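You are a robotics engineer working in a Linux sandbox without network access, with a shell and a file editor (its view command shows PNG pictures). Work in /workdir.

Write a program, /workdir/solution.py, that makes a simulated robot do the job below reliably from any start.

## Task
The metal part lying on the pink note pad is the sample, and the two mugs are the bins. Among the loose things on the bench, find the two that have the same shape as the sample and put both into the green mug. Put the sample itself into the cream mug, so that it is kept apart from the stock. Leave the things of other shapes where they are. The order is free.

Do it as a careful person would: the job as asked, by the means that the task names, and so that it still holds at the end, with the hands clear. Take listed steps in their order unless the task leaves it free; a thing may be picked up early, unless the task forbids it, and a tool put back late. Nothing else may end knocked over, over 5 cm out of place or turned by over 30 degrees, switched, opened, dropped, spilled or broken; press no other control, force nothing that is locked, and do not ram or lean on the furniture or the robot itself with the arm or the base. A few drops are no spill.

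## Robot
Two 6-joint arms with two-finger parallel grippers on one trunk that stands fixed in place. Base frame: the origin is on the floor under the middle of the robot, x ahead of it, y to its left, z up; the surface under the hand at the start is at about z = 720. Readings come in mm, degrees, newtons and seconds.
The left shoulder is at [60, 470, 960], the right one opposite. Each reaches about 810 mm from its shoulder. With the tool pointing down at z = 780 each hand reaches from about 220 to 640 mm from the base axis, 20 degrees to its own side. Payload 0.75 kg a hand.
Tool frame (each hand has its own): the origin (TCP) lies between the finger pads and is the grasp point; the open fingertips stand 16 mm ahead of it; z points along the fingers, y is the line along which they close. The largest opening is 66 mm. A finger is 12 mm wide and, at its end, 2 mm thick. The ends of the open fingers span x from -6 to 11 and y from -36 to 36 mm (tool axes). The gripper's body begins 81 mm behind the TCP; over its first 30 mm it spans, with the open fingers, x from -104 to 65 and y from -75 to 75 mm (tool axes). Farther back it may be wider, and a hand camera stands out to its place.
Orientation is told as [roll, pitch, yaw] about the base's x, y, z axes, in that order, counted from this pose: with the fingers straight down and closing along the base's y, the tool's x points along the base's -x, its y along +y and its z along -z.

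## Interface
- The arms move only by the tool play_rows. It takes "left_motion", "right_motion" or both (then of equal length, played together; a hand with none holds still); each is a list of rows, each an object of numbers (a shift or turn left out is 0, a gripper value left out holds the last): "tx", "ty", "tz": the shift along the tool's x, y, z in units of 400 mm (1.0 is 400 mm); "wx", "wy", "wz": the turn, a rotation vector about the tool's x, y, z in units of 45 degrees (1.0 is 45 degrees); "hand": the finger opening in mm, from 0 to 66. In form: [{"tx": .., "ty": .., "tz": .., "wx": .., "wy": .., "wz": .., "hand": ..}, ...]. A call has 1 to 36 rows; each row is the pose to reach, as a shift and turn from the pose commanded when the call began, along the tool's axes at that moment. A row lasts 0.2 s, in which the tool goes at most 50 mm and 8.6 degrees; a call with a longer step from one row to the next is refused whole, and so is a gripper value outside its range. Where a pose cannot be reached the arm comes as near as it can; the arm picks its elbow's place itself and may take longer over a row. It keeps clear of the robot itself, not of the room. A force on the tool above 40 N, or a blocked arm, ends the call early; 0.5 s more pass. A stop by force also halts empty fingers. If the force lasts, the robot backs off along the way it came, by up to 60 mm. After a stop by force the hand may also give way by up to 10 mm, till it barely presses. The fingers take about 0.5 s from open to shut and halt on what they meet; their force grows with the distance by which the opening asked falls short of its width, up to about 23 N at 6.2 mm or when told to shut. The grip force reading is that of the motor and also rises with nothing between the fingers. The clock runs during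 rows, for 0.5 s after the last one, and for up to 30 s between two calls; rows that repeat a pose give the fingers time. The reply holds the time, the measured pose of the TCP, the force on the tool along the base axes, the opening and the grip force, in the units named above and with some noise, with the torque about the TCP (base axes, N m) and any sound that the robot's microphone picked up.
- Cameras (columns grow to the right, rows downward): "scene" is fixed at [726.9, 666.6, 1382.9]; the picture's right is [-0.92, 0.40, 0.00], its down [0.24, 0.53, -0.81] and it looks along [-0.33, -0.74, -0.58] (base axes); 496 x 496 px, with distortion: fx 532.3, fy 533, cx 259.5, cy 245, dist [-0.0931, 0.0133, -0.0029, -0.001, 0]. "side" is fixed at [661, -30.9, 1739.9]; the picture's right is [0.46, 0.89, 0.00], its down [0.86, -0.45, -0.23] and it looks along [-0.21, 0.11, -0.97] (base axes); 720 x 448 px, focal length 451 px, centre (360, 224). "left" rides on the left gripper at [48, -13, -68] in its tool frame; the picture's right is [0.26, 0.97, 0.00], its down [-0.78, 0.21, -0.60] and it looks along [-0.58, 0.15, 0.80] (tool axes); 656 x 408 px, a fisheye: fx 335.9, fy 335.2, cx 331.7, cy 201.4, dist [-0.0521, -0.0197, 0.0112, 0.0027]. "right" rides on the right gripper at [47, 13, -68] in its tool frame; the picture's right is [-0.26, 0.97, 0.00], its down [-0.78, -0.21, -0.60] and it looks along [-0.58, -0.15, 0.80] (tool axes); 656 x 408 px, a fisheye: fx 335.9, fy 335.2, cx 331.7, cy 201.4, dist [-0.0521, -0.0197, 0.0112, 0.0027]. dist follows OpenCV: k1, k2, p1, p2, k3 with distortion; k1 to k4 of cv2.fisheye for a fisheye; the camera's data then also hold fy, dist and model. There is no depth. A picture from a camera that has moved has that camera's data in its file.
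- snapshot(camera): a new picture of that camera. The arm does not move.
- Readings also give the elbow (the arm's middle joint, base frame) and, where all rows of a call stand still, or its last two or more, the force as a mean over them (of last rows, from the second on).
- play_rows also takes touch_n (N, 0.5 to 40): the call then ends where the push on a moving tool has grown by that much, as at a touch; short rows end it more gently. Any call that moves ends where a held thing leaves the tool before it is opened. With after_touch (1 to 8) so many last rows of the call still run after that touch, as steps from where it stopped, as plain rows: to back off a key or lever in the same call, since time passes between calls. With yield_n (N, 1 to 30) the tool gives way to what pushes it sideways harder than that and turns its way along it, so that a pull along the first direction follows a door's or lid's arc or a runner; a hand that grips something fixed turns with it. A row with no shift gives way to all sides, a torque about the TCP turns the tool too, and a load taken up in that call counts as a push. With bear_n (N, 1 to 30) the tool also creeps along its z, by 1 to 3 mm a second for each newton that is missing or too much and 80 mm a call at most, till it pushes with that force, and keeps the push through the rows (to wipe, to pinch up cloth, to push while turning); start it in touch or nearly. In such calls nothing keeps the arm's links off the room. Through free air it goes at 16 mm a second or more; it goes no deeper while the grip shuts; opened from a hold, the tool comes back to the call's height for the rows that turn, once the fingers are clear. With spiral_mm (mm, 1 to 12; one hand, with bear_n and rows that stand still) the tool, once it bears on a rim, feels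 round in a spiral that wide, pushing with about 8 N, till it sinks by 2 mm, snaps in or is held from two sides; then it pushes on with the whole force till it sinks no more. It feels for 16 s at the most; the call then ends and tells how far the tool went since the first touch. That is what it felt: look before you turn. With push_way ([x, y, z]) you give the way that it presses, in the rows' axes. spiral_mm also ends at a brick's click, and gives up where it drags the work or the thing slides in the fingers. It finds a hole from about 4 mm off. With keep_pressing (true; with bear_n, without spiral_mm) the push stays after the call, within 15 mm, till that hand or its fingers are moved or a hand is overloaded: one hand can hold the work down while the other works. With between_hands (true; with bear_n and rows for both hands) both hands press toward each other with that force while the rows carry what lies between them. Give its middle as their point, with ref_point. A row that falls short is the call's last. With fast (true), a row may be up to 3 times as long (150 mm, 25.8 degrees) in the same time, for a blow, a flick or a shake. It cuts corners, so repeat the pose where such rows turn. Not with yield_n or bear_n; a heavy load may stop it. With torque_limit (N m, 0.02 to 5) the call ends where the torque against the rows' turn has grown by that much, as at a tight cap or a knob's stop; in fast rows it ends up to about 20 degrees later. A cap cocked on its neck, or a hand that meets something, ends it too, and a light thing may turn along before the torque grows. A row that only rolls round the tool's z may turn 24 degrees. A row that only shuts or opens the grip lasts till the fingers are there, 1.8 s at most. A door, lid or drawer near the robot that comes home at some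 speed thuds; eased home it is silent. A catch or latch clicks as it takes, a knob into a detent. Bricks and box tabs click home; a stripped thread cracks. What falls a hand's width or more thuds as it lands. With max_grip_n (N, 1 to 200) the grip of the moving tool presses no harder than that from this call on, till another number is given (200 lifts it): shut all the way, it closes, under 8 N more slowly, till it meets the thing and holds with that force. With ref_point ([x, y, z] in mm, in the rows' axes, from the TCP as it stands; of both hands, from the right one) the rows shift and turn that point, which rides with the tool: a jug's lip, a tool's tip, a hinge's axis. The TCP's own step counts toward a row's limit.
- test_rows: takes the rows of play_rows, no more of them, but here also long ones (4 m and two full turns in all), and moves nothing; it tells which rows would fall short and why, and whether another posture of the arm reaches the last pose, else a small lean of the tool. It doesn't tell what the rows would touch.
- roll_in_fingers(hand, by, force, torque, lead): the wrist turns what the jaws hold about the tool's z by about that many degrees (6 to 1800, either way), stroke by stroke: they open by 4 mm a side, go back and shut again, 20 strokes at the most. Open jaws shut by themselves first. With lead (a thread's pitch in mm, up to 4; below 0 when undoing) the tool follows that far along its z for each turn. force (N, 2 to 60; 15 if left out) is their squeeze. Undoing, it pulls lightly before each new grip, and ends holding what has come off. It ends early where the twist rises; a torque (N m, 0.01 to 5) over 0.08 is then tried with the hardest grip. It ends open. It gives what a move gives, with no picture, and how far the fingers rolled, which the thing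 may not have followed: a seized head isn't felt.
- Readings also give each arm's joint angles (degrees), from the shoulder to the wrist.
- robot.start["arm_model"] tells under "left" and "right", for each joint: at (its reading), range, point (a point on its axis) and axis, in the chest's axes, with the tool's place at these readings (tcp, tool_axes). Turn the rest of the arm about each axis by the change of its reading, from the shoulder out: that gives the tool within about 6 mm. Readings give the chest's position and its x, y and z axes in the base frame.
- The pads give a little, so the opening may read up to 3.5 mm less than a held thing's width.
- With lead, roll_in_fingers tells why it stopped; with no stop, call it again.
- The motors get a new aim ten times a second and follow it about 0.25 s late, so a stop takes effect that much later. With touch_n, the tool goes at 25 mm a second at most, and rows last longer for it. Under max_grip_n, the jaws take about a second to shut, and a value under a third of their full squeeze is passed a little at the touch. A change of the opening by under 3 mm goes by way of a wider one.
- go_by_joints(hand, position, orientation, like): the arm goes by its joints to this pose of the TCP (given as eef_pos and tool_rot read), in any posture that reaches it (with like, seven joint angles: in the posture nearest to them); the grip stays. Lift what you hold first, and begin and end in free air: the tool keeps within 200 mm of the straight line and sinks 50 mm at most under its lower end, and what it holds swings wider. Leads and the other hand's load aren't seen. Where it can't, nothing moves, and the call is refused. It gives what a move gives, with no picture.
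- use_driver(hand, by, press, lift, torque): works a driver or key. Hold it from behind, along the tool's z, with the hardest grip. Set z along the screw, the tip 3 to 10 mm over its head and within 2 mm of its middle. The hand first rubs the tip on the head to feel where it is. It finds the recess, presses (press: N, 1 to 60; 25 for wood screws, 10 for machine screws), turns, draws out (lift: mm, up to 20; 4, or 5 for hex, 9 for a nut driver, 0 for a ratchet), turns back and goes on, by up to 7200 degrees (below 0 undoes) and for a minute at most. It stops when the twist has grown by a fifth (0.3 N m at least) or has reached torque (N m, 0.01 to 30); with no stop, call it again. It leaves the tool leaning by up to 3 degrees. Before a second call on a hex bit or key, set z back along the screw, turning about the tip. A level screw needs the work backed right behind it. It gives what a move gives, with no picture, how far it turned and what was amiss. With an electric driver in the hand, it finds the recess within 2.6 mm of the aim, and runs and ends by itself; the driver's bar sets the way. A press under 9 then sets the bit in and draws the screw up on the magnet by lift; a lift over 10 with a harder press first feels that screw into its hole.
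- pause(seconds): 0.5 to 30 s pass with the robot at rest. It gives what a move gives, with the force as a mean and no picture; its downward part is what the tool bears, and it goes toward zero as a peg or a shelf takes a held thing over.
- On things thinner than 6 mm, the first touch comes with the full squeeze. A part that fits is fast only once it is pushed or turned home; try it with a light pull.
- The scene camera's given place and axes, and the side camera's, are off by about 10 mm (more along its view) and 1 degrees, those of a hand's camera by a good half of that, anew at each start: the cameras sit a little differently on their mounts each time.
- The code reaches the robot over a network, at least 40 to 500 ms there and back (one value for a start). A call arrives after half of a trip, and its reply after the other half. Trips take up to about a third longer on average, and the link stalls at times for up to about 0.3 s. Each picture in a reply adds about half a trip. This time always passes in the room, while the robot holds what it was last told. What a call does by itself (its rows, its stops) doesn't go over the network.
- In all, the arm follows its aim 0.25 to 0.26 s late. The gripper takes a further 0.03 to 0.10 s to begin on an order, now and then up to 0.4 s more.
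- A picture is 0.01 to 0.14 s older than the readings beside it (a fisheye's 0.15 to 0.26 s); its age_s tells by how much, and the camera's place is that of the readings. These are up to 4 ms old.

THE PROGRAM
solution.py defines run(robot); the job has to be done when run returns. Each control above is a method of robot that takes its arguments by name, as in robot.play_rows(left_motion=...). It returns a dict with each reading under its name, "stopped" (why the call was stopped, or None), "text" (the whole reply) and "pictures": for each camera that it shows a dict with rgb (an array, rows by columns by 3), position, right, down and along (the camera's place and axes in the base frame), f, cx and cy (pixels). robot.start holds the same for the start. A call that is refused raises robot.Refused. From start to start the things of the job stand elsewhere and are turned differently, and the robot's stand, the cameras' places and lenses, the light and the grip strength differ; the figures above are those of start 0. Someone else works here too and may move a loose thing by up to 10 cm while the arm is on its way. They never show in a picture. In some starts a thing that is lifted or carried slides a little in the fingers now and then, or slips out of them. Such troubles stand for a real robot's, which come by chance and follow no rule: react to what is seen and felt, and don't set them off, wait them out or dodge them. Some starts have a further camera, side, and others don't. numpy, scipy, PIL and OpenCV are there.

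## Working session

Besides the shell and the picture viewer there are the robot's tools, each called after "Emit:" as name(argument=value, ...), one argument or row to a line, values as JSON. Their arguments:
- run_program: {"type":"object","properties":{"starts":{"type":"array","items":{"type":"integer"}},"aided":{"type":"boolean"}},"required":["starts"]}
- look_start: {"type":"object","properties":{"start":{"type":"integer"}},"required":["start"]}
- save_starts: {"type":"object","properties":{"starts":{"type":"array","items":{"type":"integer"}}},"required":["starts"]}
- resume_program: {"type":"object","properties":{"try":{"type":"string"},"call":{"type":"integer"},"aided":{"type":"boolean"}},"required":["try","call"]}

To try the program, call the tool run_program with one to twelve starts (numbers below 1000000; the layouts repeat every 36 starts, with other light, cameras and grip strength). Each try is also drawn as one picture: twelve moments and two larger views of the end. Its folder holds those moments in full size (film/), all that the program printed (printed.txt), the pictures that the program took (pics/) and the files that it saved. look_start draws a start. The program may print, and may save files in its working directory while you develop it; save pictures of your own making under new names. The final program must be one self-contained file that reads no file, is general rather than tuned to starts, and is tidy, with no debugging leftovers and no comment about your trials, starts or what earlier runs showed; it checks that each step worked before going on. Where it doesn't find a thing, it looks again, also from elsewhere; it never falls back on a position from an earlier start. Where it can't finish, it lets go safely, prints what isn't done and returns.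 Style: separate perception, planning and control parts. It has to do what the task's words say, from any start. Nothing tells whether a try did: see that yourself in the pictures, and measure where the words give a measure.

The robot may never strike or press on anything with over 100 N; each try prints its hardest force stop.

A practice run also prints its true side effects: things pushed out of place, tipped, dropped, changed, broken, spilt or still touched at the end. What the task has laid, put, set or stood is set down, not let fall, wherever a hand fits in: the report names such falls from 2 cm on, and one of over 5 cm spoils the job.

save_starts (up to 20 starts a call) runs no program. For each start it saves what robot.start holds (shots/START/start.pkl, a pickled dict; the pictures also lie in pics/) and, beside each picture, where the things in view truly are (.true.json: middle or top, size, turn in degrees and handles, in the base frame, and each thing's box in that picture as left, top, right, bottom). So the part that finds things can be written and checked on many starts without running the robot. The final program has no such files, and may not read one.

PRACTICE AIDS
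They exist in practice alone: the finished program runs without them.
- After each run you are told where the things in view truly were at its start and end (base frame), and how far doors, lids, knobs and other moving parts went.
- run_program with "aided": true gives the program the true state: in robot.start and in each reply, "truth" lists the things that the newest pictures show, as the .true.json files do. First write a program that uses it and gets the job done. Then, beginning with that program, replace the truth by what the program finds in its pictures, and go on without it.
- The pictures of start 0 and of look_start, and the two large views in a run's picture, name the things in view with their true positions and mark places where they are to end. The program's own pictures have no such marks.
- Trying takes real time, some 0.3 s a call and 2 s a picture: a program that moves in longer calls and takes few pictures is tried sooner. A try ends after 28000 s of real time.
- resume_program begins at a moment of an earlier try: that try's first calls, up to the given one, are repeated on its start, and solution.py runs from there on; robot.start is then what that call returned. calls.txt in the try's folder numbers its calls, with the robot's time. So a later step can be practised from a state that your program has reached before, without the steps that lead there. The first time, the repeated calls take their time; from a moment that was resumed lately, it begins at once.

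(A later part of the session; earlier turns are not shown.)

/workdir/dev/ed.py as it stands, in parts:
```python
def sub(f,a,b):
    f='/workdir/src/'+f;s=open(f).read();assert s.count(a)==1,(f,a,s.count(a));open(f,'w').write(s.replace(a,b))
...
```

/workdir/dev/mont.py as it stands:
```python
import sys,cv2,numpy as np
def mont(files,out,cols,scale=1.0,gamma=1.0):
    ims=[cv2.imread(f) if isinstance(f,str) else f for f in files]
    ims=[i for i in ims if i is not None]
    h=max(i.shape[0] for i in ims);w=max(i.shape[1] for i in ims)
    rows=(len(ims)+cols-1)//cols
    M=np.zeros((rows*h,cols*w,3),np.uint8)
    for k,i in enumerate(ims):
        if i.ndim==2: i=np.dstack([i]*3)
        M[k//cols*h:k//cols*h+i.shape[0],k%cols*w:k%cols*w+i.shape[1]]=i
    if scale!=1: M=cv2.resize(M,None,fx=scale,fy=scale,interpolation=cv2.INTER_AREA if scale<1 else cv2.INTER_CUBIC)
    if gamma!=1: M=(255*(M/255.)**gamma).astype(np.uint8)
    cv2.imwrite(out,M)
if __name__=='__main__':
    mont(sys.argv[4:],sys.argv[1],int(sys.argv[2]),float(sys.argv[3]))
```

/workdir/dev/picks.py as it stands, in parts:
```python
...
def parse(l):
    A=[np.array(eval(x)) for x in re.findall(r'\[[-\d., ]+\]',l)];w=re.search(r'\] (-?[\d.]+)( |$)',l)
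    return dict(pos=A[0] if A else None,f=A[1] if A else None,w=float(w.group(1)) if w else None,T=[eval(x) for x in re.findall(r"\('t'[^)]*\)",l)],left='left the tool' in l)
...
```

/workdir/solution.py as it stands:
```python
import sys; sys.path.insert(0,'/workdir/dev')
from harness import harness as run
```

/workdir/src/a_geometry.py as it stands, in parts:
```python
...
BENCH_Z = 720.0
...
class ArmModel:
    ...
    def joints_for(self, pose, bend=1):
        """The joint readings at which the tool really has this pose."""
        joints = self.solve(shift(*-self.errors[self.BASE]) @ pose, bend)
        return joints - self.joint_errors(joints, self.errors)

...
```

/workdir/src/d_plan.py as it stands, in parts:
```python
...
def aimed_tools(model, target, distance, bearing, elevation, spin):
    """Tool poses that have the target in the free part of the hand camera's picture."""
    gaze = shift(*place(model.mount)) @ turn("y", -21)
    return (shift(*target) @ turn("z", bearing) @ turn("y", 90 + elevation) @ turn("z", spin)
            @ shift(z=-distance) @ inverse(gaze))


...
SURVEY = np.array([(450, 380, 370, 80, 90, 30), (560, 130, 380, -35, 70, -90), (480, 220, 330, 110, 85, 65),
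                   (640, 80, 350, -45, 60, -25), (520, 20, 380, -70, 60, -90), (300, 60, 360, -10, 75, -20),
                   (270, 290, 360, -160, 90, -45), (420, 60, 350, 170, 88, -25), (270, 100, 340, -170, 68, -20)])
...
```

```bash
cd /workdir; cat src/d_plan.py
```

```text
# ======================================================================================
# Planning
# ======================================================================================

FINGERTIP = shift(1.0, 0.0, 16.2)
# Spheres (x, y, z, radius) that cover a finger, the gripper's body and a spoon, each in its own frame.
FINGER_SPHERES = np.array([[3, 1.5, 12, 4], [1, 4, 0, 9], [0, 8, -15, 14], [-1, 13, -35, 21], [2, 19, -58, 26]], float)
BODY_SPHERES = np.array([[-1, -53, -93, 27], [-1, 53, -93, 27], [0, 0, -110, 38], [0, 0, -155, 38],
                         [0, 0, -200, 42], [-83, 0, -112, 32], [-45, 0, -118, 30], [48, 0, -84, 23]], float)
SPOON_SPHERES = np.array([[x, 0, spoon_height(x), 5] for x in range(4, 100, 11)] + [[110, 0, 8, 13], [127, 0, 8, 13]])
GRASP_OPENING = 22.0
OVER_MUG = shift(z=110)
STAGING_COST, DRAGGING_COST = 4.0, 28.0


def hand_spheres(opening):
    finger = FINGER_SPHERES + [0, opening / 2, 0, 0]
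    return np.vstack([finger, finger * [1, -1, 1, 1], BODY_SPHERES])


def carried(pose, spheres):
    return np.c_[transform(pose, spheres[:, :3]), spheres[:, 3]]


def forearm_points(model, joints):
    elbow, wrist, _ = model.frames(joints)
    return np.linspace(place(elbow), place(wrist), 5, endpoint=False, axis=-2)


def arm_spheres(model, joints, margin=12):
    """Spheres round an arm's hand and forearm, in the base frame."""
    forearm = np.c_[forearm_points(model, joints), np.full(5, 45)]
    return np.vstack([carried(model.true_pose(joints), hand_spheres(FULL_OPENING)), forearm]) + [0, 0, 0, margin]


def platform_distance(points):
    return length(np.maximum(np.maximum(PLATFORM[0] - points, points - PLATFORM[1]), 0))


class Room:
    """Distances from the things that a hand must not run into."""

    def __init__(self, bench, mugs, spheres=()):
        self.bench, self.mugs = bench, list(mugs)
        handles = [carried(spoon, SPOON_SPHERES[:4]) for mug in self.mugs for spoon in mug.spoons]
        self.spheres = np.vstack([np.zeros((0, 4)), *handles, *spheres])

    def gaps(self, centres, radii, entered=None):
        """Free space round each set of spheres; the entered mug counts as hollow."""
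        gap = platform_distance(centres)
        for mug in self.mugs:
            offset = centres - mug.rim
            out, up = length(offset[..., :2]) - MUG_RADIUS, np.maximum(offset[..., 2], 0)
            gap = np.minimum(gap, np.hypot(np.maximum(abs(out + 2) - 2 if mug is entered else out, 0), up))
            ear = offset @ turn("z", mug.ear)[:3, :3] - [45, 0, -40]
            gap = np.minimum(gap, np.hypot(np.maximum(length(ear[..., ::2]) - 26, 0), ear[..., 1]) - 8)
        for *centre, radius in self.spheres:
            gap = np.minimum(gap, length(centres - centre) - radius)
        return (gap - radii).min(-1)

    def headroom(self, centres, radii):
        """Free space between each set of spheres and what lies on the bench."""
        ground = self.bench.height_at(centres) if self.bench else BENCH_Z + MUG_HEIGHT
        return (centres[..., 2] - radii - ground).min(-1)

    def overhang(self, centres, radii):
        """How far each set of spheres reaches under the platform, or into the sweep of a mug's ear."""
        depths = [PLATFORM[1][0] + 10 - centres[..., 0]]
        depths += [2 * MUG_RADIUS - length((centres - mug.rim)[..., :2]) for mug in self.mugs]
        return np.maximum(np.array(depths) + radii, 0).max(-1).sum(0)

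    def drop_risk(self, points):
        """For each set of points of a spoon: how apt it is to hit something if it falls from there."""
        clear = self.bench.clearance_at(points)
        for mug in self.mugs:
            clear = np.minimum(clear, length((points - mug.rim)[..., :2]))
        return np.exp(-clear / (15 + 0.25 * abs(points[..., 2] - BENCH_Z))).mean(-1)

    def crowding(self, tools):
        """A cost for fingers that would come down on or next to other things."""
        points = transform(tools, np.array([[2, y, z] for y, z in ((-13, 14), (13, 14), (-22, -4), (22, -4))]))
        return 10 * np.clip(1 - self.bench.clearance_at(points).min(-1) / 16, 0, 1) ** 2

    def hand_gap(self, tool, opening, entered=None):
        spheres = hand_spheres(opening)
        return np.minimum(self.gaps(transform(tool, spheres[:, :3]), spheres[:, 3], entered),
                          self.headroom(transform(tool, BODY_SPHERES[:, :3]), BODY_SPHERES[:, 3]))


def all_holds():
    """Ways to hold a spoon by its handle: tool poses in the spoon's frame, and the costs of their slants."""
    along, tilt, roll, flip = combinations([40, 47, 55, 65, 76], np.arange(-40, 36, 5),
                                           [0, -6, 6, -12, 12, -20, 20, -30, 30], [0, 180])
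    raised = GRASP_OPENING / 2 * np.sin(np.radians(abs(roll)))
    tools = (shift(along, 0, raised) @ turn("x", roll) @ turn("y", -tilt) @ turn("x", 180) @ turn("z", flip)
             @ inverse(FINGERTIP))
    deep = spoon_height(along) - raised > 4.2
    return tools[deep], ((roll / 4.5) ** 2 + flip / 120 + ((tilt - 5) / 14) ** 2)[deep]


HOLDS, SLANT_COSTS = all_holds()


def hold_costs(failed=()):
    """The cost of each hold; those like the ones that have failed cost more."""
    along = place(HOLDS @ FINGERTIP)[:, 0]
    costs = SLANT_COSTS + abs(along - 47) / 6
    for hold in failed:
        unlike = abs(along - place(hold @ FINGERTIP)[0]) / 12 + length(turn_vector(inverse(hold) @ HOLDS)) / 25
        costs = costs + 3 * np.exp(-unlike)
    return costs


def footing(spoon):
    """The level frame, on its ground, of a lying spoon."""
    x, y, z = middle(spoon)
    return shift(x, y, max(z - 7, BENCH_Z)) @ turn("z", bearing_of(spoon[:3, 0])) @ shift(-SPOON_LENGTH / 2)


def approach(tool):
    """The pose from which a hand goes down to the bench, and to which it comes back."""
    return shift(z=20) @ tool @ shift(z=-28)


def way_out(room, spoon, margin):
    """The level shift that takes a spoon from under the platform and the mugs' ears; None if it lies clear."""
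    offsets = np.vstack([circle(radius, 24) for radius in (20, 40, 60, 85, 115)])
    ways = transform(spoon, SPOON_SPHERES[:, :3]) + np.linspace(0, offsets, 8)[:, :, None]
    covered = room.overhang(ways, SPOON_SPHERES[:, 3] + margin)
    if not covered[0].any():
        return None
    brushed = np.maximum(SPOON_SPHERES[:, 3] + 15 - room.bench.clearance_at(ways), 0).max(-1)
    costs = length(offsets) / 10 + covered[-1] + 2 * covered.max(0) + 8 * brushed.mean(0)
    return shift(*offsets[costs.argmin()])


def lift_off(room, spoon):
    """The shifts that lift a spoon."""
    out = way_out(room, spoon, 0)
    return [shift(z=55)] if out is None else [shift(z=10), shift(z=22) @ out, shift(z=55) @ out]


def shortfall(value, least, ample):
    """A cost that is nought from an ample value on and endless below the least."""
    return np.where(value >= least, 4 * np.clip((ample - value) / (ample - least), 0, 1) ** 2, np.inf)


def posture_cost(model, tools, bend=1):
    """How ill an arm suits these tool poses: near a limit, or with the wrist nearly straight."""
    joints = model.joints_for(tools, bend)
    return shortfall(model.slack(joints), 3, 15) + shortfall(abs(joints[..., 4]), 12, 30)


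def guarded_gap(model, tools, opening):
    """The hand's distance from the platform by the robot's own readings, which its guard goes by."""
    spheres = hand_spheres(opening)
    centres = transform(model.forward(model.joints_for(tools)), spheres[:, :3])
    return (platform_distance(centres) - spheres[:, 3]).min(-1)


def grasp_costs(model, room, tools, shifts=(), opening=GRASP_OPENING):
    """Costs of taking these tool poses at the bench, and of the shifted poses that lead to and from them."""
    costs = posture_cost(model, tools)
    able = np.isfinite(costs)
    if able.any():
        poses = np.array([tools[able], approach(tools[able])] + [lift @ tools[able] for lift in shifts])
        costs[able] += (posture_cost(model, poses[1:]).max(0) + room.crowding(tools[able])
                        + shortfall(room.hand_gap(poses, opening).min(0), 5, 25)
                        + shortfall(guarded_gap(model, shift(z=-5) @ tools[able], opening), 8, 12))
    return costs


@dataclass(eq=False)
class Insertion:
    """The tool pose at which a spoon is let go in a mug, and the bend of the wrist that reaches it."""
    cost: float
    tool: np.ndarray
    bend: int


def plan_insertion(model, room, mug, hold, joints=None):
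    """The best way to stand the held spoon in a mug; with joints, one near that posture."""
    heading, lean, drop = combinations(np.arange(0, 360, 10), [0, 8, 15, 21, -8, -15, -21], [6, 12, 18, 32])
    floor = mug.rim - [0, 0, MUG_HEIGHT - MUG_FLOOR]
    for spoon in mug.spoons[:1]:
        floor = floor + 7 * unit(spoon[:3, 0] * [1, 1, 0]) + [0, 0, 6]
    tools = (shift(*floor) @ turn("z", heading) @ shift(z=drop + 38 * np.cos(np.radians(lean)))
             @ turn("y", 90 - lean) @ shift(38 - SPOON_LENGTH, 0, -8)
             @ (hold if hold[2, 2] < 0 else TURNED_OVER @ hold))
    common = (lean / 20) ** 2 + (drop / 14) ** 2 + (np.degrees(np.arccos(-tools[:, 2, 2])) / 70) ** 2
    best = Insertion(np.inf, tools[0], 1)
    for bend in (1, -1):
        costs = common + posture_cost(model, tools, bend) + (bend < 0)
        able, costs = tools[np.isfinite(costs)], costs[np.isfinite(costs)]
        if not len(able):
            continue
        descent = shift(z=np.array([[0], [30]])) @ able
        costs += (posture_cost(model, OVER_MUG @ able, bend)
                  + shortfall(room.hand_gap(descent, GRASP_OPENING, mug).min(0), 3, 14))
        if joints is not None:
            costs += np.nan_to_num(abs(model.joints_for(OVER_MUG @ able, bend) - joints).max(-1)) / 60
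        if costs.min() < best.cost:
            best = Insertion(costs.min(), able[costs.argmin()], bend)
    return best


def plan_sway(model, room, joints, hold):
    """A tool pose near the present one that swings the hanging spoon clear of its own outline."""
    tool = model.true_pose(joints)
    pivot = shift(*place(inverse(hold) @ shift(SPOON_LENGTH + 110)))
    tools = tool @ pivot @ turn("y", [-7, 7]) @ inverse(pivot)
    slack = model.slack(model.joints_for(tools, 1 if joints[4] >= 0 else -1))
    return tools[np.minimum(3 * slack, room.hand_gap(tools, GRASP_OPENING)).argmax()]


@dataclass(eq=False)
class Transfer:
    """One move of a spoon: into the mug, or carried or dragged to a spot from which that is easier."""
    cost: float = np.inf
    side: str = ""
    hold: np.ndarray = None
    spot: np.ndarray = None
    dragged: bool = False

    def or_cheaper(self, other, surcharge):
        return replace(other, cost=other.cost + surcharge) if other.cost + surcharge < self.cost else self


def pick_costs(model, room, spoon, failed):
    return hold_costs(failed) + grasp_costs(model, room, footing(spoon) @ HOLDS, lift_off(room, spoon))


def plan_direct(picks, room, mug):
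    best = Transfer()
    for model, costs in picks.items():
        for index in np.argsort(costs)[:40]:
            if costs[index] + 1 >= best.cost:
                break
            cost = costs[index] + plan_insertion(model, room, mug, HOLDS[index]).cost
            if cost < best.cost:
                best = Transfer(cost, model.side, HOLDS[index])
    return best


def plan_staging(picks, room, mug, spoon, free_space):
    """The best way to lay a spoon on a bare spot from which one of the arms can take it to the mug."""
    x, y, heading = combinations(np.arange(280, 561, 20), np.arange(-300, 301, 20), np.arange(0, 360, 20))
    spots = shift(x, y, BENCH_Z) @ turn("z", heading) @ shift(x=-SPOON_LENGTH / 2)
    centres = transform(spots, SPOON_SPHERES[:, :3])
    costs = (shortfall(free_space(centres).min(-1), 22, 70) + shortfall(room.gaps(centres, 0), 30, 60)
             + length(centres.mean(1) - middle(spoon)) / 150)
    spots, costs = spots[np.isfinite(costs)], costs[np.isfinite(costs)]
    onward, plain = np.full(len(spots), np.inf), hold_costs()
    for model, index in itertools.product(picks, np.flatnonzero(plain <= 0.7)):
        insertion = plan_insertion(model, room, mug, HOLDS[index]).cost
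        if np.isfinite(insertion):
            onward = np.minimum(onward, insertion + plain[index] + grasp_costs(model, room, spots @ HOLDS[index]))
    costs += onward
    order = np.argsort(costs)[:min(1200, np.isfinite(costs).sum())]
    spots, costs, best = spots[order], costs[order], Transfer()
    for model, pick in picks.items() if len(spots) else ():
        for index in np.argsort(pick)[:30]:
            if pick[index] + costs[0] >= best.cost:
                break
            totals = pick[index] + costs + grasp_costs(model, room, spots @ HOLDS[index])
            if totals.min() < best.cost:
                best = Transfer(totals.min(), model.side, HOLDS[index], spots[totals.argmin()])
    return best


def plan_drag(model, room, spoon, failed):
    """The best way to draw a spoon out into the open with a fingertip on one of its ends."""
    out = way_out(room, spoon, 30)
    if out is None:
        return Transfer()
    end, bearing, lean, spin = combinations((0, 1), range(0, 360, 20), (5, 20, 30, 38, 45, 52), range(0, 360, 30))
    contacts = transform(spoon, np.array([[14, 0, 1.5], [116, 0, 1.5]]))
    tools = (shift(*contacts[end].T) @ turn("z", bearing) @ turn("y", lean) @ FINGERS_DOWN @ turn("z", spin)
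             @ inverse(FINGERTIP))
    holds = inverse(footing(spoon)) @ tools
    costs = (grasp_costs(model, room, tools, [out, shift(z=45) @ out], 0) + (lean / 25) ** 2
             - (contacts[end] - middle(spoon)) @ unit(place(out)) / 10 + 3 * (end == 0))
    for hold in failed:
        costs += 4 * np.exp(-length(place(holds) - place(hold)) / 30)
    return Transfer(costs.min(), model.side, holds[costs.argmin()], out @ footing(spoon), dragged=True)


def plan_transfer(models, room, spoon, mug, free_space, failed):
    picks = {model: pick_costs(model, room, spoon, failed) for model in models}
    best = plan_direct(picks, room, mug)
    if best.cost > STAGING_COST + 3:
        best = best.or_cheaper(plan_staging(picks, room, mug, spoon, free_space), STAGING_COST)
    if best.cost > DRAGGING_COST:
        for model in models:
            best = best.or_cheaper(plan_drag(model, room, spoon, failed), DRAGGING_COST)
    return best


def postures_along(stops, count):
    return np.vstack([np.linspace(first, last, count) for first, last in zip(stops, stops[1:])])


def route_is_free(model, room, stops, spheres):
    """Whether the way through these postures keeps clear of the room, its very ends allowed for."""
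    path = postures_along(stops, 25)
    centres = transform(model.true_pose(path), spheres[:, :3])
    for gap in (room.gaps(centres, spheres[:, 3]), room.headroom(centres, spheres[:, 3]),
                room.gaps(forearm_points(model, path), 45)):
        needed = [min(gap[end], 15) - 4 + length(centres - centres[end]).min(-1) / 8 for end in (0, -1)]
        if np.any(gap < np.minimum(np.minimum(*needed), 22)):
            return False
    return True


def plan_route(model, room, start, goal, opening, hold=None):
    """Postures to pass from one to another. A held spoon is carried over bare bench, where a fall does no harm."""
    def exits(joints, offsets):
        moved = model.joints_for(shift(*np.transpose(offsets)) @ model.true_pose(joints), 1 if joints[4] >= 0 else -1)
        return [[]] + [[stop] for stop in moved if model.slack(stop) > 1 and abs(stop - joints).max() < 70]

    def cost(route):
        extent = length(np.diff(place(model.forward(np.array([start] + route))), axis=0)).sum() + 60 * len(route)
        if hold is None:
            return extent
        spoon = transform(model.true_pose(postures_along([start] + route, 10)) @ inverse(hold), SPOON_SPHERES[::2, :3])
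        return extent + 12 * room.drop_risk(spoon[1:]) @ (length(np.diff(spoon, axis=0)).mean(-1) + 3)

    raised = [(0, 0, 60), (0, 0, 130), (60, 0, 60), (-60, 0, 60)]
    spheres, aside, routes = hand_spheres(opening), [], []
    if hold is not None:
        spheres = np.vstack([spheres, carried(inverse(hold), SPOON_SPHERES)])
        aside = [*circle(70, 8), *circle(150, 8)]
    for first, last in itertools.product(exits(start, raised + aside), exits(goal, raised)):
        halfway = (([start] + first)[-1] + (last + [goal])[0]) / 2
        bypasses = [halfway + [0, -rise, fold, 0, 0, 0] for rise, fold in ((8, 0), (16, 0), (28, 0), (30, 25))]
        for between in [[]] + [[stop] for stop in bypasses if model.slack(stop) > 1]:
            routes.append(first + between + last + [goal])
    return next((route for route in sorted(routes, key=cost)
                 if route_is_free(model, room, [start] + route, spheres)), None)


def aimed_tools(model, target, distance, bearing, elevation, spin):
    """Tool poses that have the target in the free part of the hand camera's picture."""
    gaze = shift(*place(model.mount)) @ turn("y", -21)
    return (shift(*target) @ turn("z", bearing) @ turn("y", 90 + elevation) @ turn("z", spin)
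            @ shift(z=-distance) @ inverse(gaze))


def plan_look(sight, room, points, preference, elevations=(45, 58, 72, 88)):
    """A posture from which a hand's camera sees the points; the preference prices each direction and posture."""
    model, target = sight.model, points.mean(0)
    distance, bearing, elevation, spin = combinations((230, 290, 360, 440, 530), np.arange(0, 360, 20), elevations,
                                                      np.arange(0, 360, 30))
    tools = aimed_tools(model, target, distance, bearing, elevation, spin)
    cameras, joints = tools @ model.mount, np.nan_to_num(model.joints_for(tools))
    costs = (posture_cost(model, tools) + shortfall(joints[:, 2] - model.crook, 20, 55) + distance / 70
             + shortfall(place(tools)[:, 2] - BENCH_Z, 100, 140) + preference(unit(place(cameras) - target), joints))
    best = np.argsort(costs)[:500]
    tools, cameras, joints, costs = tools[best], cameras[best], joints[best], costs[best]
    framed = sample(cv2.erode(sight.free, np.ones((31, 31))), sight.lens.project(transform(inverse(cameras), points)))
    rays = np.linspace(points, place(cameras)[:, None], 12, endpoint=False, axis=-2)[..., 1:, :]
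    costs += (12 * (1 - framed * (room.gaps(rays, 0) > 3)).mean(-1)
              + shortfall(room.hand_gap(tools, FULL_OPENING), 25, 55)
              + shortfall(room.gaps(forearm_points(model, joints), 45), 25, 40))
    return joints[costs.argmin()] if np.isfinite(costs.min()) else None


# Where the left camera looks first (x, y, distance, bearing, elevation, spin); the right one mirrors it.
SURVEY = np.array([(450, 380, 370, 80, 90, 30), (560, 130, 380, -35, 70, -90), (480, 220, 330, 110, 85, 65),
                   (640, 80, 350, -45, 60, -25), (520, 20, 380, -70, 60, -90), (300, 60, 360, -10, 75, -20),
                   (270, 290, 360, -160, 90, -45), (420, 60, 350, 170, 88, -25), (270, 100, 340, -170, 68, -20)])


def survey_postures(model, repeat):
    """Postures that look over the whole bench, a little different ones each time."""
    mirror = np.array([1, model.outward, 1, model.outward, 1, model.outward])
    change = [(0, 0, 0, 0, 0, 0), (-20, 35, 0, 0, 0, 20), (10, 45, -15, 0, 0, -20)][repeat % 3]
    postures = [model.joints_for(aimed_tools(model, (x, y, BENCH_Z), *aim)) for x, y, *aim in (SURVEY + change) * mirror]
    return [joints for joints in postures if model.slack(joints) > 0]


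def rest_posture(model):
    return model.joints_for(shift(330, model.shoulder[1], 1080) @ FINGERS_DOWN)
```

```bash
cd /workdir; cat src/e_control.py src/f_job.py
```

```text
# ======================================================================================
# Control
# ======================================================================================

class Setback(Exception):
    """A step did not work out."""


class Arm:
    """Brings one soft, sticky arm to true poses, and takes its camera's pictures."""

    def __init__(self, robot, side):
        self.robot, self.side = robot, side
        self.model = ArmModel(robot.start, side)
        self.opening = FULL_OPENING
        self.command = self.model.read_pose(robot.start)
        self.sense = np.zeros(6)
        self.load = None
        self.take(robot.start)
        self.sight = View(robot.start["pictures"][side], self.model, self.joints, FULL_OPENING)

    def take(self, reply):
        self.joints = self.model.exact_joints(reply)
        self.width = reply[self.side + "_gripper_width"]

    @property
    def pose(self):
        return self.model.true_pose(self.joints)

    @property
    def bend(self):
        return 1 if self.joints[4] >= 0 else -1

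    def aim(self, joints, last):
        """The joints to ask for so that, coming from the last ones, the arm comes to rest at these."""
        self.sense = np.clip(self.sense + (joints - last) / 0.1, -1, 1)
        load = np.r_[0, self.model.levers(joints) / [500, 300, 90, 90], 0]
        sag = [0, 0.31, 0, 0, 0, 0] + load * [0, 0.85, 0.32, 0.6, 0.3, 0]
        friction = [0.14, 0.48, 0.36, 0.08, 0.2, 0.22] + load * [0, 0.48, 0, 0, 0, 0]
        return joints - sag + friction * self.sense

    def finish(self, reply, command, may_stop=False):
        self.take(reply)
        self.command = self.model.read_pose(reply) if reply["stopped"] else command
        if reply["stopped"] and not may_stop:
            raise Setback(f"the {self.side} arm stopped: {reply['stopped']}")
        return bool(reply["stopped"])

    def swing(self, joints, stride=80):
        """Go to a posture through free air, no joint turning by more than the stride in one call."""
        count = int(abs(joints - self.joints).max() / stride) + 1
        for stop in np.linspace(self.joints, joints, count + 1)[1:]:
            aim = np.clip(self.aim(stop, self.joints), *self.model.limits)
            command = self.model.forward(aim)
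            try:
                self.finish(self.robot.go_by_joints(hand=self.side, position=place(command).tolist(),
                                                    orientation=reading_angles(command).tolist(),
                                                    like=self.model.robot_joints(aim)), command)
            except self.robot.Refused as refusal:
                if stride < 25:
                    raise Setback(f"the {self.side} arm has no way there: {refusal}") from refusal
                self.swing(stop, stride / 2)

    def play(self, commands, openings, may_stop=False, **options):
        """Send commanded poses as rows; tells whether the call was stopped."""
        rows = []
        for command, opening in zip(commands, openings):
            change = inverse(self.command) @ command
            values = np.r_[place(change) / 400, turn_vector(change) / 45, opening]
            rows.append(dict(zip(("tx", "ty", "tz", "wx", "wy", "wz", "hand"), values.tolist())))
        try:
            reply = self.robot.play_rows(**{self.side + "_motion": rows}, **options)
        except self.robot.Refused as refusal:
            raise Setback(f"the {self.side} arm's move was refused: {refusal}") from refusal
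        self.opening = openings[-1]
        return self.finish(reply, commands[-1], may_stop)

    def glide(self, pose, step=18.0, touch=None):
        """Go straight to a true pose, so many mm in each row; tells whether a touch ended that early."""
        start, last, commands = self.pose, self.joints, []
        change = inverse(start) @ pose
        change = np.r_[place(change), turn_vector(change)]
        count = min(int(max(length(change[:3]) / step, length(change[3:]) / 5)) + 1, 34)
        for share in np.arange(1, count + 1) / count:
            joints = self.model.joints_for(start @ nudge(change * share), self.bend)
            if self.model.slack(joints) < 0 or abs(joints - last).max() > 25:
                raise Setback(f"the {self.side} arm cannot follow the line")
            commands.append(self.model.forward(self.aim(joints, last)))
            last = joints
        options = {"touch_n": touch, "may_stop": True} if touch else {}
        return self.play(commands + commands[-1:], [self.opening] * (count + 1), **options)

    def land(self, pose):
        """Stand the fingertips lightly on the ground, which is near the height of this pose or a little lower."""
        self.glide(shift(z=10) @ pose, 10)
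        for depth in np.arange(4, max(place(pose @ FINGERTIP)[2] - BENCH_Z, 0) + 9, 4):
            below = shift(z=-depth) @ pose
            self.glide(below, 2.5)
            held_up = place(self.pose)[2] - place(below)[2]
            if held_up > 2:
                self.play([shift(z=min(held_up - 2, 10)) @ self.command], [self.opening])
                return

    def lower(self, pose):
        """Go gently down to a pose; tells whether the hand got there. Friction can feel like a touch once."""
        if self.glide(pose, 4, touch=25):
            self.glide(pose, 4, touch=15)
        return place(self.pose)[2] < place(pose)[2] + 15

    def grip(self, *openings):
        self.play([self.command] * len(openings), openings)

    @property
    def holds_something(self):
        return self.opening == 0 and self.width > 1

    def check_grip(self):
        if not 2.8 < self.width < 10.5:
            raise Setback(f"the {self.side} fingers stand {self.width} mm apart, which is no spoon's handle")

    def release(self):
        """Open the fingers a little; a spoon that they held is from now on taken to lie below them."""
        if self.load:
            spoon = footing(self.pose @ inverse(self.load.hold))
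            spoon[2, 3] = BENCH_Z
            self.load.errand.spoon, self.load = spoon, None
        self.grip(max(self.width + 6, 12), *[max(self.width + 6, GRASP_OPENING)] * 3)

    def look(self):
        self.take(self.robot.pause(seconds=0.5))
        picture = self.robot.snapshot(camera=self.side)["pictures"][self.side]
        return View(picture, self.model, self.joints, self.width)


# ======================================================================================
# The job
# ======================================================================================

@dataclass(eq=False)
class Errand:
    """One spoon, where it was last known to be, and the mug that it belongs in."""
    name: str
    mug: str
    spoon: np.ndarray = None
    let_go_in_mug: bool = False
    done: bool = False
    vain_searches: int = 0
    tried_holds: list = field(default_factory=list)
    looked_from: list = field(default_factory=list)


@dataclass(eq=False)
class Load:
    """The spoon that a hand holds: the tool's pose on it, and a tool pose that lays it back."""
    errand: Errand
    hold: np.ndarray
    origin: np.ndarray


class Job:
    def __init__(self, robot):
        self.arms = {side: Arm(robot, side) for side in SIDES}
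        self.errands = [Errand("the sample", "cream"), Errand("the first matching spoon", "green"),
                        Errand("the second matching spoon", "green")]
        self.mugs = {}
        self.bench = None
        self.surveys = itertools.count()

    # Moving about

    def partner(self, arm):
        return next(other for other in self.arms.values() if other is not arm)

    def room(self, arm=None, more=()):
        """What there is to keep clear of; for an arm, that includes the other one and its load."""
        spheres = list(more)
        if arm:
            other = self.partner(arm)
            spheres.append(arm_spheres(other.model, other.joints))
            if other.load:
                spheres.append(carried(other.pose @ inverse(other.load.hold), SPOON_SPHERES))
        return Room(self.bench, self.mugs.values(), spheres)

    def travel(self, arm, joints):
        if arm.model.slack(joints) < 0:
            raise Setback(f"the {arm.side} arm does not reach there")
        route = plan_route(arm.model, self.room(arm), arm.joints, joints, max(arm.opening, arm.width),
                           arm.load.hold if arm.load else None)
        if route is None:
            raise Setback(f"the {arm.side} arm has no free way")
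        for stop in route:
            arm.swing(stop)

    def rest(self, arm):
        if abs(arm.joints - rest_posture(arm.model)).max() > 4:
            self.travel(arm, rest_posture(arm.model))

    # Looking

    def look_at(self, arm, points, count, looked_from):
        """Views of some points, each from another direction than the last few."""
        def preference(directions, joints):
            apart = np.degrees(np.arccos(np.clip(directions @ np.reshape(looked_from[-3:], (-1, 3)).T, -1, 1)))
            return 4 * np.maximum(1 - apart / 45, 0).sum(-1) + abs(joints - arm.joints).max(-1) / 80

        views = []
        for _ in range(count):
            posture = plan_look(arm.sight, self.room(arm), points, preference)
            if posture is None:
                raise Setback(f"the {arm.side} arm has no place to look from")
            looked_from.append(unit(place(arm.model.true_camera(posture)) - points.mean(0)))
            self.travel(arm, posture)
            views.append(arm.look())
        return views

    def survey(self):
        """Views of the whole bench from both hands."""
        views, repeat = [], next(self.surveys)
        for arm in self.arms.values():
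            self.rest(self.partner(arm))
            for posture in survey_postures(arm.model, repeat):
                self.travel(arm, posture)
                views.append(arm.look())
        return views

    def prepare(self):
        """Calibrate the arms by their pictures, map the bench, and find the mugs and the three spoons."""
        views = self.survey()
        for arm in self.arms.values():
            arm.model.mount = fit_mount([view for view in views if view.model is arm.model])
            arm.sight.locate()
        if not calibrate([arm.model for arm in self.arms.values()], views):
            raise Setback("the pictures of the bench do not agree")
        self.mugs = find_mugs(views)
        spoons = find_spoons(views, self.mugs.values(), None)
        self.bench = BenchMap(past_mugs(views, self.mugs.values()), spoons)
        if len(self.mugs) < 2 or self.bench.pad is None:
            raise Setback("a mug or the note pad is not to be seen")
        from_pad = [length(middle(spoon) - self.bench.pad) for spoon in spoons]
        if min(from_pad, default=np.inf) > 120:
            raise Setback("the sample is not to be seen")
        spoons.insert(0, spoons.pop(np.argmin(from_pad)))
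        for errand, spoon in zip(self.errands, spoons + [None, None]):
            errand.spoon = spoon
        if len(spoons) != len(self.errands):
            raise Setback(f"{len(spoons) - 1} things look like the sample")

    def identify(self, spoons):
        """Which of the spoons seen is whose: the pairing that needs the fewest and shortest moves."""
        errands = [errand for errand in self.errands if not errand.done]
        moves = [[300 if errand.spoon is None else displacement(errand.spoon, spoon) for spoon in spoons]
                 for errand in errands]
        pairs = linear_sum_assignment(np.sqrt(np.reshape(moves, (len(errands), len(spoons)))))
        return {errands[i]: spoons[j] for i, j in zip(*pairs)}

    def spoons_round(self, point, views):
        """The spoons that lie near a point, each under its errand."""
        return self.identify(find_spoons(views, self.mugs.values(), self.bench, area_round(point), 8))

    def search(self, errand):
        """Look for an errand's spoon on the whole bench, and then in its mug."""
        views = self.survey()
        for seen in find_mugs(views).values():
            self.note_mug(seen)
        matches = self.identify(find_spoons(views, self.mugs.values(), self.bench))
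        for owner, spoon in matches.items():
            owner.spoon = spoon
        if errand not in matches and errand.spoon is not None:
            errand.vain_searches += 1
            lost_at_mug = length((middle(errand.spoon) - self.mugs[errand.mug].rim)[:2]) < 150
            errand.done = self.confirm(errand, lost_at_mug and errand.vain_searches > 2)

    def note_mug(self, seen):
        known = self.mugs.setdefault(seen.colour, seen)
        known.spoons = [shift(*seen.rim - known.rim) @ spoon for spoon in known.spoons]
        known.rim, known.ear = seen.rim, seen.ear

    def inspect_mug(self, arm, mug):
        """Find a mug anew from close by; gives the views."""
        for _ in range(3):
            points = mug.rim + np.vstack([circle(55, 6) + [0, 0, 25], [0, 0, 5]])
            views = self.look_at(arm, points, 3, mug.looked_from)
            seen = find_mugs(views, area_round(mug.rim)).get(mug.colour)
            if seen:
                self.note_mug(seen)
                return views
        raise Setback(f"the {mug.colour} mug is not to be seen")

    def examine(self, arm, errand, guess):
        """Look for an errand's spoon from close by, round a guessed pose; tells whether it is there."""
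        self.rest(self.partner(arm))
        for _ in range(2):
            views = self.look_at(arm, transform(guess, SPOON_SPHERES[::2, :3]), 2, errand.looked_from)
            for mug in self.mugs.values():
                if mug_has_moved(views, mug):
                    self.inspect_mug(arm, mug)
            matches = self.spoons_round(middle(guess), views)
            if errand in matches:
                errand.spoon = matches[errand]
                return True
        return False

    def confirm(self, errand, may_be_nested):
        """Whether an errand's spoon stands in its mug. Two spoons can nest so closely that they look like one."""
        mug = self.mugs[errand.mug]
        arm = self.nearest_arm(mug.rim)
        expected = sum(other.mug == errand.mug and (other.done or other is errand) for other in self.errands)
        self.rest(self.partner(arm))
        for _ in range(2):
            views = self.inspect_mug(arm, mug)
            standing = standing_spoons(views, mug)[:expected]
            stray = self.spoons_round(mug.rim, views).get(errand)
            if stray is not None and self.examine(arm, errand, stray):
                return False
            mug.spoons = standing or mug.spoons
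            if len(mug.spoons) >= (1 if may_be_nested else expected):
                return True
        return False

    # Handling

    def plan(self, errand):
        others = [other.spoon for other in self.errands if not (other is errand or other.done or other.spoon is None)]
        return plan_transfer([arm.model for arm in self.arms.values()], self.room(), errand.spoon,
                             self.mugs[errand.mug], self.bench.free_space(others), errand.tried_holds)

    def nearest_arm(self, point):
        return min(self.arms.values(), key=lambda arm: length(arm.model.shoulder - point))

    def reach_for(self, arm, errand, hold, opening):
        """Bring a hand over a spoon, check its place from there, and stand the fingertips down for a hold."""
        errand.tried_holds.append(hold)
        arm.grip(GRASP_OPENING + 12)
        self.travel(arm, arm.model.joints_for(approach(footing(errand.spoon) @ hold)))
        spoon = spoon_below(past_mugs([arm.look()], self.mugs.values()), errand.spoon)
        if spoon is None:
            raise Setback(f"{errand.name} is no longer under the hand")
        errand.spoon = spoon
        arm.grip(opening)
        arm.land(footing(spoon) @ hold)

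    def drag(self, arm, errand, transfer):
        self.reach_for(arm, errand, transfer.hold, 0)
        x, y, _ = place(transfer.spot) - place(footing(errand.spoon))
        errand.spoon = shift(x, y) @ errand.spoon
        arm.glide(shift(z=-4) @ arm.pose, 2.5)
        arm.glide(shift(x, y, -5) @ arm.pose, 5)
        arm.glide(shift(z=45) @ arm.pose)
        arm.grip(FULL_OPENING)

    def pick(self, arm, errand, hold):
        self.reach_for(arm, errand, hold, GRASP_OPENING)
        arm.grip(14, 0, 0)
        arm.check_grip()
        way_up = lift_off(self.room(), errand.spoon) @ arm.pose
        arm.load = Load(errand, inverse(errand.spoon) @ arm.pose, shift(z=-55) @ way_up[-1])
        for tool in way_up:
            arm.glide(tool, 12)
        arm.check_grip()

    def set_down(self, arm, tool):
        """Lay the held spoon on the bench, with the tool at this pose."""
        self.travel(arm, arm.model.joints_for(shift(z=55) @ tool))
        if not arm.holds_something:
            raise Setback(f"the spoon has left the {arm.side} hand")
        arm.land(tool)
        arm.release()
        arm.glide(approach(tool))
        arm.grip(FULL_OPENING)

    def post_watcher(self, arm, mug, insertion):
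        """Bring the free hand's camera to where it sees, from the side, the held spoon and the mug."""
        def preference(directions, _):
            return 7 * (1 - abs(directions @ insertion.tool[:3, 1]))

        watcher = self.partner(arm)
        lowered = arm_spheres(arm.model, arm.model.joints_for(insertion.tool, insertion.bend))
        spoon = transform(arm.pose @ inverse(arm.load.hold), SPOON_SPHERES[[0, 6, 8, 9, 10], :3])
        points = np.vstack([spoon, mug.rim + circle(MUG_RADIUS, 4)])
        posture = plan_look(watcher.sight, self.room(watcher, [lowered]), points, preference, (15, 25, 35, 50))
        if posture is None:
            raise Setback(f"the {watcher.side} arm has no place to watch from")
        self.travel(watcher, posture)

    def bring_over(self, arm, mug):
        """Hold the spoon, bowl down, over the mug's mouth; gives the insertion that lies straight below."""
        insertion = plan_insertion(arm.model, self.room(arm), mug, arm.load.hold, arm.joints)
        if not np.isfinite(insertion.cost):
            raise Setback(f"the {mug.colour} mug cannot be reached with this hold")
        self.travel(arm, arm.model.joints_for(OVER_MUG @ insertion.tool, insertion.bend))
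        arm.check_grip()
        return insertion

    def line_up(self, arm, mug):
        """Bring the held spoon over the mug until the other hand's camera shows both as they are taken to be.

        Gives the tool's pose in the mug and a picture from that camera with the spoon out of that line.
        """
        watcher = self.partner(arm)
        for _ in range(5):
            self.rest(watcher)
            self.post_watcher(arm, mug, self.bring_over(arm, mug))
            over, first = arm.pose, watcher.look()
            if mug_has_moved([first], mug):
                self.inspect_mug(watcher, mug)
                continue
            arm.glide(plan_sway(arm.model, self.room(arm), arm.joints, arm.load.hold))
            second = watcher.look()
            arm.check_grip()
            views = [HandView(first, over, arm.width, second), HandView(second, arm.pose, arm.width, first)]
            hold = measure_hold(views, arm.load.hold)
            if hold is None:
                raise Setback("the spoon cannot be made out in the fingers")
            slid = length(place(inverse(hold) @ SPOON_TIP) - place(inverse(arm.load.hold) @ SPOON_TIP))
            arm.load.hold = hold
            if slid < 25:
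                return self.bring_over(arm, mug).tool, second
        raise Setback(f"the spoon does not come to rest over the {mug.colour} mug")

    def has_entered(self, arm, mug, backdrop):
        """Whether the other hand's camera shows the held spoon's bowl in the mug's mouth."""
        view = self.partner(arm).look()
        arm.check_grip()
        hold = measure_hold([HandView(view, arm.pose, arm.width, backdrop, mug.mouth)], arm.load.hold)
        return (hold is not None and not mug_has_moved([view], mug)
                and length((place(arm.pose @ inverse(hold) @ SPOON_BOWL) - mug.rim)[:2]) < MUG_RADIUS - 10)

    def insert(self, arm, errand):
        """Stand the held spoon in its mug and take the hand away."""
        mug = self.mugs[errand.mug]
        for _ in range(3):
            tool, backdrop = self.line_up(arm, mug)
            arm.glide(shift(z=60) @ tool, 8)
            if self.has_entered(arm, mug, backdrop) and arm.lower(tool):
                break
            arm.glide(OVER_MUG @ tool)
        else:
            raise Setback(f"the spoon does not go down into the {mug.colour} mug")
        arm.release()
        errand.let_go_in_mug = True
        arm.glide(OVER_MUG @ tool, 12)
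        arm.grip(FULL_OPENING)

    def recover(self, arm):
        """Put back what a hand still holds, and bring it up into free air, open."""
        if arm.load and arm.holds_something:
            self.rest(self.partner(arm))
            self.set_down(arm, arm.load.origin)
        if arm.opening < FULL_OPENING:
            if arm.width < 1:
                arm.glide(shift(z=6) @ arm.pose)
            arm.release()
            if place(arm.pose)[2] < BENCH_Z + 170:
                arm.glide(approach(arm.pose))
            arm.grip(FULL_OPENING)

    def recover_arms(self):
        for arm, _ in itertools.product(self.arms.values(), range(3)):
            try:
                self.recover(arm)
            except Setback as setback:
                print(f"While recovering: {setback}.")

    def attempt(self, errand):
        """Take an errand one step on from wherever its spoon now is."""
        if errand.let_go_in_mug:
            errand.done = errand.let_go_in_mug = self.confirm(errand, True)
            return
        assumed = errand.spoon
        if assumed is None:
            self.search(errand)
            return
        transfer = self.plan(errand)
        if not self.examine(self.arms.get(transfer.side) or self.nearest_arm(middle(assumed)), errand, assumed):
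            self.search(errand)
            return
        moved, side = displacement(assumed, errand.spoon), transfer.side
        if moved > 5:
            transfer = self.plan(errand)
        if not transfer.side:
            raise Setback(f"neither arm can take {errand.name} to its mug")
        if moved < 60 and transfer.side == side:
            self.carry_out(errand, transfer)

    def carry_out(self, errand, transfer):
        arm = self.arms[transfer.side]
        if transfer.dragged:
            self.drag(arm, errand, transfer)
            return
        self.pick(arm, errand, transfer.hold)
        if transfer.spot is None:
            self.insert(arm, errand)
        else:
            self.set_down(arm, transfer.spot @ transfer.hold)
            errand.tried_holds.clear()

    def survives(self, step, *arguments):
        """Run a step; after a setback, say so and bring the arms to a safe state."""
        try:
            step(*arguments)
            return True
        except Setback as setback:
            print(f"Setback: {setback}.")
            self.recover_arms()
            return False

    def work(self):
        for _ in range(4):
            if self.survives(self.prepare):
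                break
        for errand in self.errands if len(self.mugs) == 2 and self.errands[0].spoon is not None else ():
            for _ in range(16):
                if not errand.done:
                    self.survives(self.attempt, errand)
        for arm in self.arms.values():
            self.survives(self.rest, arm)


def run(robot):
    job = Job(robot)
    job.work()
    for errand in job.errands:
        print(f"{'Done' if errand.done else 'NOT done'}: {errand.name} into the {errand.mug} mug.")
```

```bash
cd /workdir; cat dev/harness.py dev/ed.py dev/tr.py dev/summ.py dev/j.sh dev/s.sh
```

```text
from spy import *
import load,traceback,inspect
def harness(robot,patch=None):
    robot=Spy(robot);LOG=[];CALLS=[];out=open('job.txt','w');J=[]
    def say(*a): print('%3d'%robot.n,*a,file=out,flush=True)
    load.print=lambda *a:(say('PRINT',*a),None if a[0].startswith('Done') else print(robot.n,str(a[0]).replace('Setback: ','').split('; the comm')[0][:130]))
    sp=lambda p:'None' if p is None else '(%.0f %.0f %.0f y%.0f p%.0f%s)'%(*middle(p),bearing_of(p[:3,0]),np.degrees(np.arcsin(p[2,0])),' OVER' if p[2,2]<0 else '')
    look=Arm.look
    def spied(a):
        v=look(a);v.index=len(LOG)
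        LOG.append(dict(tag=[f.function for f in inspect.stack()[1:] if f.function not in('look_at','f')][0],n=robot.n,side=a.side,pic={k:x for k,x in robot.pic.items() if k!='rgb'},png=cv2.imencode('.png',robot.pic['rgb'])[1],joints=a.joints,width=a.width,truth=robot.truth));return v
    Arm.look=spied
    def wrap(name,show):
        g=getattr(load,name)
        def f(views,*a):
            t=time.time();r=g(views,*a);I=[getattr(v,'view',v).index for v in views];CALLS.append((name,I,([[(v.tool,v.backdrop.index,v.view.mouth) for v in views]] if name=='measure_hold' else [])+copy.deepcopy([list(x) if type(x).__name__=='dict_values' else None if isinstance(x,BenchMap) else x for x in a]),copy.deepcopy(r)));x=show(r,views,*a)
            if x is not None: say(name,'%d-%d'%(I[0],I[-1]),x)
            return r
        setattr(load,name,f)
    wrap('find_spoons',lambda r,V,m,*a:[sp(p)+'%.2f'%spoon_likeness(past_mugs(V,m),p) for p in r])
    wrap('find_mugs',lambda r,*a:[(m.colour,m.rim.round(),int(m.ear)) for m in r.values()])
    wrap('spoon_below',lambda r,V,p:(sp(r),(100*LYING_SPOON.support(V,p if r is None else r,.8)).round()))
    wrap('measure_hold',lambda r,V,h:(hd(h),None if r is None else (hd(r),round(HELD_SPOON.score(V,inverse(r),.7),2),(100*HELD_SPOON.support(V,inverse(r),.7)).round(),min([round(length(t['centre']-middle(V[-1].tool@inverse(r)))) for t in robot.truth or [] if t['name']=='teaspoon']+[999]))))
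    wrap('standing_spoons',lambda r,V,m:[sp(p)+str((100*STANDING_SPOON.support([v.past([],(m.rim,34)) for v in V],p,.7)).round()) for p in r])
    wrap('mug_has_moved',lambda r,V,m:(m.colour,r,(refine_rim(V,m.rim,3)[0]-m.rim).round(),round(refine_rim(V,m.rim,3)[1],2)) if r or len(V)==1 else None)
    def method(cls,name,show):
        g=getattr(cls,name)
        def f(s,*a):
            r=g(s,*a);say(name,show(r,s,*a));return r
        setattr(cls,name,f)
    method(Job,'__init__',lambda r,s,*a:J.append(s))
    method(Job,'plan',lambda r,s,e:e.name+' '+desc(r))
    method(Job,'bring_over',lambda r,s,a,m:'%.1f bend %d tip %s pitch %.0f'%(r.cost,r.bend,(place(r.tool@inverse(a.load.hold)@SPOON_TIP)-m.rim+[0,0,88]).round(),np.degrees(np.arccos(-r.tool[2,2]))))
    method(Arm,'land',lambda r,a,p:(place(a.pose)-place(p),place(a.pose@FINGERTIP)[2].round(1),robot.last[a.side+'_force']))
    method(Arm,'release',lambda r,a:robot.last[a.side+'_force'])
    g=load.adjust_bundle;load.adjust_bundle=lambda *a:(lambda r:(say('bundle',r),r)[1])(g(*a))
    np.set_printoptions(legacy='1.25')
    if patch: patch(robot,say)
    try: load.run(robot)
    except Exception: say(traceback.format_exc());print(traceback.format_exc()[-700:])
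    finally:
        pickle.dump(dict(start=robot.start,log=LOG,calls=CALLS,cal={s:(a.model.mount,a.model.errors) for s,a in J[0].arms.items()}),open('data.pkl','wb'))
def sub(f,a,b):
    f='/workdir/src/'+f;s=open(f).read();assert s.count(a)==1,(f,a,s.count(a));open(f,'w').write(s.replace(a,b))
def span(f,a,b,new):
    f='/workdir/src/'+f;s=open(f).read();i=s.index(a);j=s.index(b,i) if b else len(s);open(f,'w').write(s[:i]+new+s[j:])
A,B,C,D,E,F='a_geometry.py b_calib.py c_things.py d_plan.py e_control.py f_job.py'.split()
from load import *
def from_truth(T):
    mugs=[Mug(np.array(t['centre'][:2]+[815.])-19*turn('z',t['yaw'])[:3,0],t['yaw'],'') for t in T if t['name']=='mug']
    mugs.sort(key=lambda m:-m.rim[1])
    sp=[shift(*t['centre'][:2],730 if t['centre'][2]>732 else 720)@turn('z',t['yaw'])@shift(-70) for t in T if t['name']=='teaspoon' and t['centre'][2]<750]
    sp.sort(key=lambda p:(p[2,3],-p[1,3]))
    return mugs,sp
def free_truth(T,skip):
    T=[t for t in T if t.get('centre') and t['centre'][2]>700 and length(np.array(t['centre'][:2])-place(skip@shift(70))[:2])>5]
    def f(P):
        g=np.full(P.shape[:-1],100.)
        for t in T:
            s=np.array(t.get('size') or [60,60,10])[:2]/2;o=((P-t['centre'])@turn('z',t.get('yaw') or 0)[:3,:3])[...,:2]
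            g=np.minimum(g,length(np.maximum(abs(o)-s,0)))
        return g
    return f
def hd(h):
    z=h[:3,2];return 'd%.0f z%.1f t%.0f r%.0f %s'%(*place(h@FINGERTIP)[::2],np.degrees(np.arcsin(z[0])),np.degrees(np.arctan2(z[1],-z[2])),'F' if h[0,0]<0 else '')
def desc(t):
    if t.hold is None: return 'NONE'
    return 'DRAG '*t.dragged+'%.1f %s %s'%(t.cost,t.side[0],hd(t.hold))+('' if t.spot is None else ' via %d %d %d'%(*place(t.spot@shift(70))[:2],turn_vector(t.spot)[2]))
def load_run(r):
    d=pickle.load(open(f'/workdir/runs/{r}/data.pkl','rb'));M={s:ArmModel(d['start'],s) for s in SIDES}
    for s in SIDES: M[s].mount,M[s].errors=d['cal'][s]
    V=[View(l['pic'],M[l['side']],l['joints'],l['width']) for l in d['log']]
    return d,M,V,d['log']
def gam(rgb,g=.6): return (255*(np.clip(rgb,0,255)[...,::-1]/255)**g).astype(np.uint8).copy()

def draw(v,items,im=None):
    im=gam(v.rgb) if im is None else im
    for P,c in items:
        for u in v.project(P): cv2.circle(im,tuple((u*16).astype(int).tolist()),14,c,-1,cv2.LINE_AA,4)
    return im
def cut(im,u,r=110,s=2):
    return cv2.resize(cv2.getRectSubPix(im,(2*r,2*r),tuple(map(float,np.round(u)))),None,fx=s,fy=s,interpolation=cv2.INTER_CUBIC)

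class Run:
    def __init__(s,r):
        r=r if 'start' in r else '%03d_start%s'%(int(r.split('_')[0]),r.split('_')[1])
        s.dir=f'/workdir/runs/{r}/';s.d=pickle.load(open(s.dir+'data.pkl','rb'));s.M={k:ArmModel(s.d['start'],k) for k in SIDES};s.L=s.d['log'];s.calls=s.d['calls']
        for k in SIDES: s.M[k].mount,s.M[k].errors=s.d['cal'][k]
    def view(s,i):
        l=s.L[i];return View(dict(l['pic'],rgb=cv2.imdecode(l['png'],1)),s.M[l['side']],l['joints'],l['width'])
    def views(s,I): return [s.view(i) for i in I]
import sys,glob,re
for d in sorted(sum([glob.glob(f'/workdir/runs/{int(a):03d}_*') for a in sys.argv[1:]],[]),key=lambda d:(d[:17],int(d.split('start')[1]))):
    J=open(d+'/job.txt').read();print(d[14:],J.splitlines()[-1].split()[0],'surveys',len(re.findall(r'find_mugs (\d+)-(\d+)',J))-sum(int(b)-int(a)<10 for a,b in re.findall(r'find_mugs (\d+)-(\d+)',J)),'empty',len(re.findall(r'find_spoons \d+-\d+ \[\]\n.*(?:find_spoons|find_mugs)',J)),'mugmoved',len(re.findall(r"mug_has_moved.*True",J)),'stand',[l.count('(') for l in J.splitlines() if 'standing_sp' in l],'done',J.count('PRINT Done'))
#!/bin/bash
# j.sh run start from to
awk -v a=$3 -v b=$4 '$1>=a && $1<=b' /workdir/runs/$(printf %03d $1)_start$2/job.txt | sed "s/array//g; s/[][()',]//g; s/\. / /g; s/  */ /g; s/the first matching spoon/1st/; s/the second matching spoon/2nd/" | cut -c1-170
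#!/bin/bash
awk -v a=$3 -v b=$4 '$1>=a && $1<=b && $2!="pause" && $2!="snapshot"' /workdir/runs/$(printf %03d $1)_start$2/spy.txt | sed "s/(the readings.*measured one//; s/[][(',]//g; s/  */ /g" | cut -c1-220
```

```bash
cd /workdir; cat > dev/build.sh <<'E'
#!/bin/bash
cd /workdir; cat src/*.py > solution.py
python - <<'P'
import ast,re
s=open('/workdir/solution.py').read();t=ast.parse(s)
for i,l in enumerate(s.splitlines(),1):
    if len(l)>120: print('long',i,len(l))
    if l!=l.rstrip(): print('trail',i)
names=set()
for n in ast.walk(t):
    if isinstance(n,(ast.FunctionDef,ast.ClassDef)): names.add(n.name)
    if isinstance(n,ast.Name) and isinstance(n.ctx,ast.Store): names.add(n.id)
    if isinstance(n,ast.Attribute) and isinstance(n.ctx,ast.Store): names.add(n.attr)
    if isinstance(n,ast.alias): names.add((n.asname or n.name))
    if isinstance(n,ast.arg): names.add(n.arg)
print('unused',[n for n in names if len(re.findall(r'\b'+n+r'\b',s))<2])
print('4blank',len(re.findall(r'\n\n\n\n',s)),'lines',len(s.splitlines()))
P
E
chmod +x dev/build.sh; dev/build.sh; python -m pyflakes solution.py 2>&1 | head -3; cat dev/spy.py dev/load.py
```

```text
long 1378 121
unused []
4blank 0 lines 1908
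python3.13: No module named pyflakes
from tr import *
class Spy:
    def __init__(s,r): s.r=r;s.start=r.start;s.Refused=r.Refused;s.truth=r.start.get('truth');s.log=open('spy.txt','w');s.n=0
    def __getattr__(s,n):
        def f(**k):
            o=getattr(s.r,n)(**k);s.n+=1
            if 'truth' in o: s.truth=o['truth']
            if n=='snapshot': s.pic=o['pictures'][k['camera']]
            else: s.last=o
            sd=k.get('hand',k.get('camera',list(k)[0])).split('_')[0]
            print(s.n,n,sd,o.get('time_s'),o['stopped'] or '',*[o.get(sd+x,'') for x in('_eef_pos','_force','_gripper_width')],*[(t['name'][0],*map(int,t['centre']),int(t['yaw']),t['tilt']) for t in o.get('truth',[]) if t['name'] in('mug','teaspoon')],file=s.log,flush=True)
            return o
        return f
def hold(d,t,r=0,f=0): return shift(x=d)@turn('x',r)@turn('y',-t)@turn('x',180)@turn('z',f)@inverse(FINGERTIP)
import glob,sys,pickle,time
sys.path.insert(0,'/workdir/dev')
for _f in sorted(glob.glob('/workdir/src/*.py')): exec(compile(open(_f).read(),_f,'exec'))
from mont import mont
np.set_printoptions(precision=1,suppress=True,linewidth=220)
```

```bash
cd /workdir/dev; python - <<'E'
from ed import *
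sub(D,"""    postures = [model.joints_for(aimed_tools(model, (x, y, BENCH_Z), *aim)) for x, y, *aim in (SURVEY + change) * mirror]
""","""    postures = [model.joints_for(aimed_tools(model, (x, y, BENCH_Z), *aim))
                for x, y, *aim in (SURVEY + change) * mirror]
""")
E
./build.sh
```

```text
unused []
4blank 0 lines 1909
```

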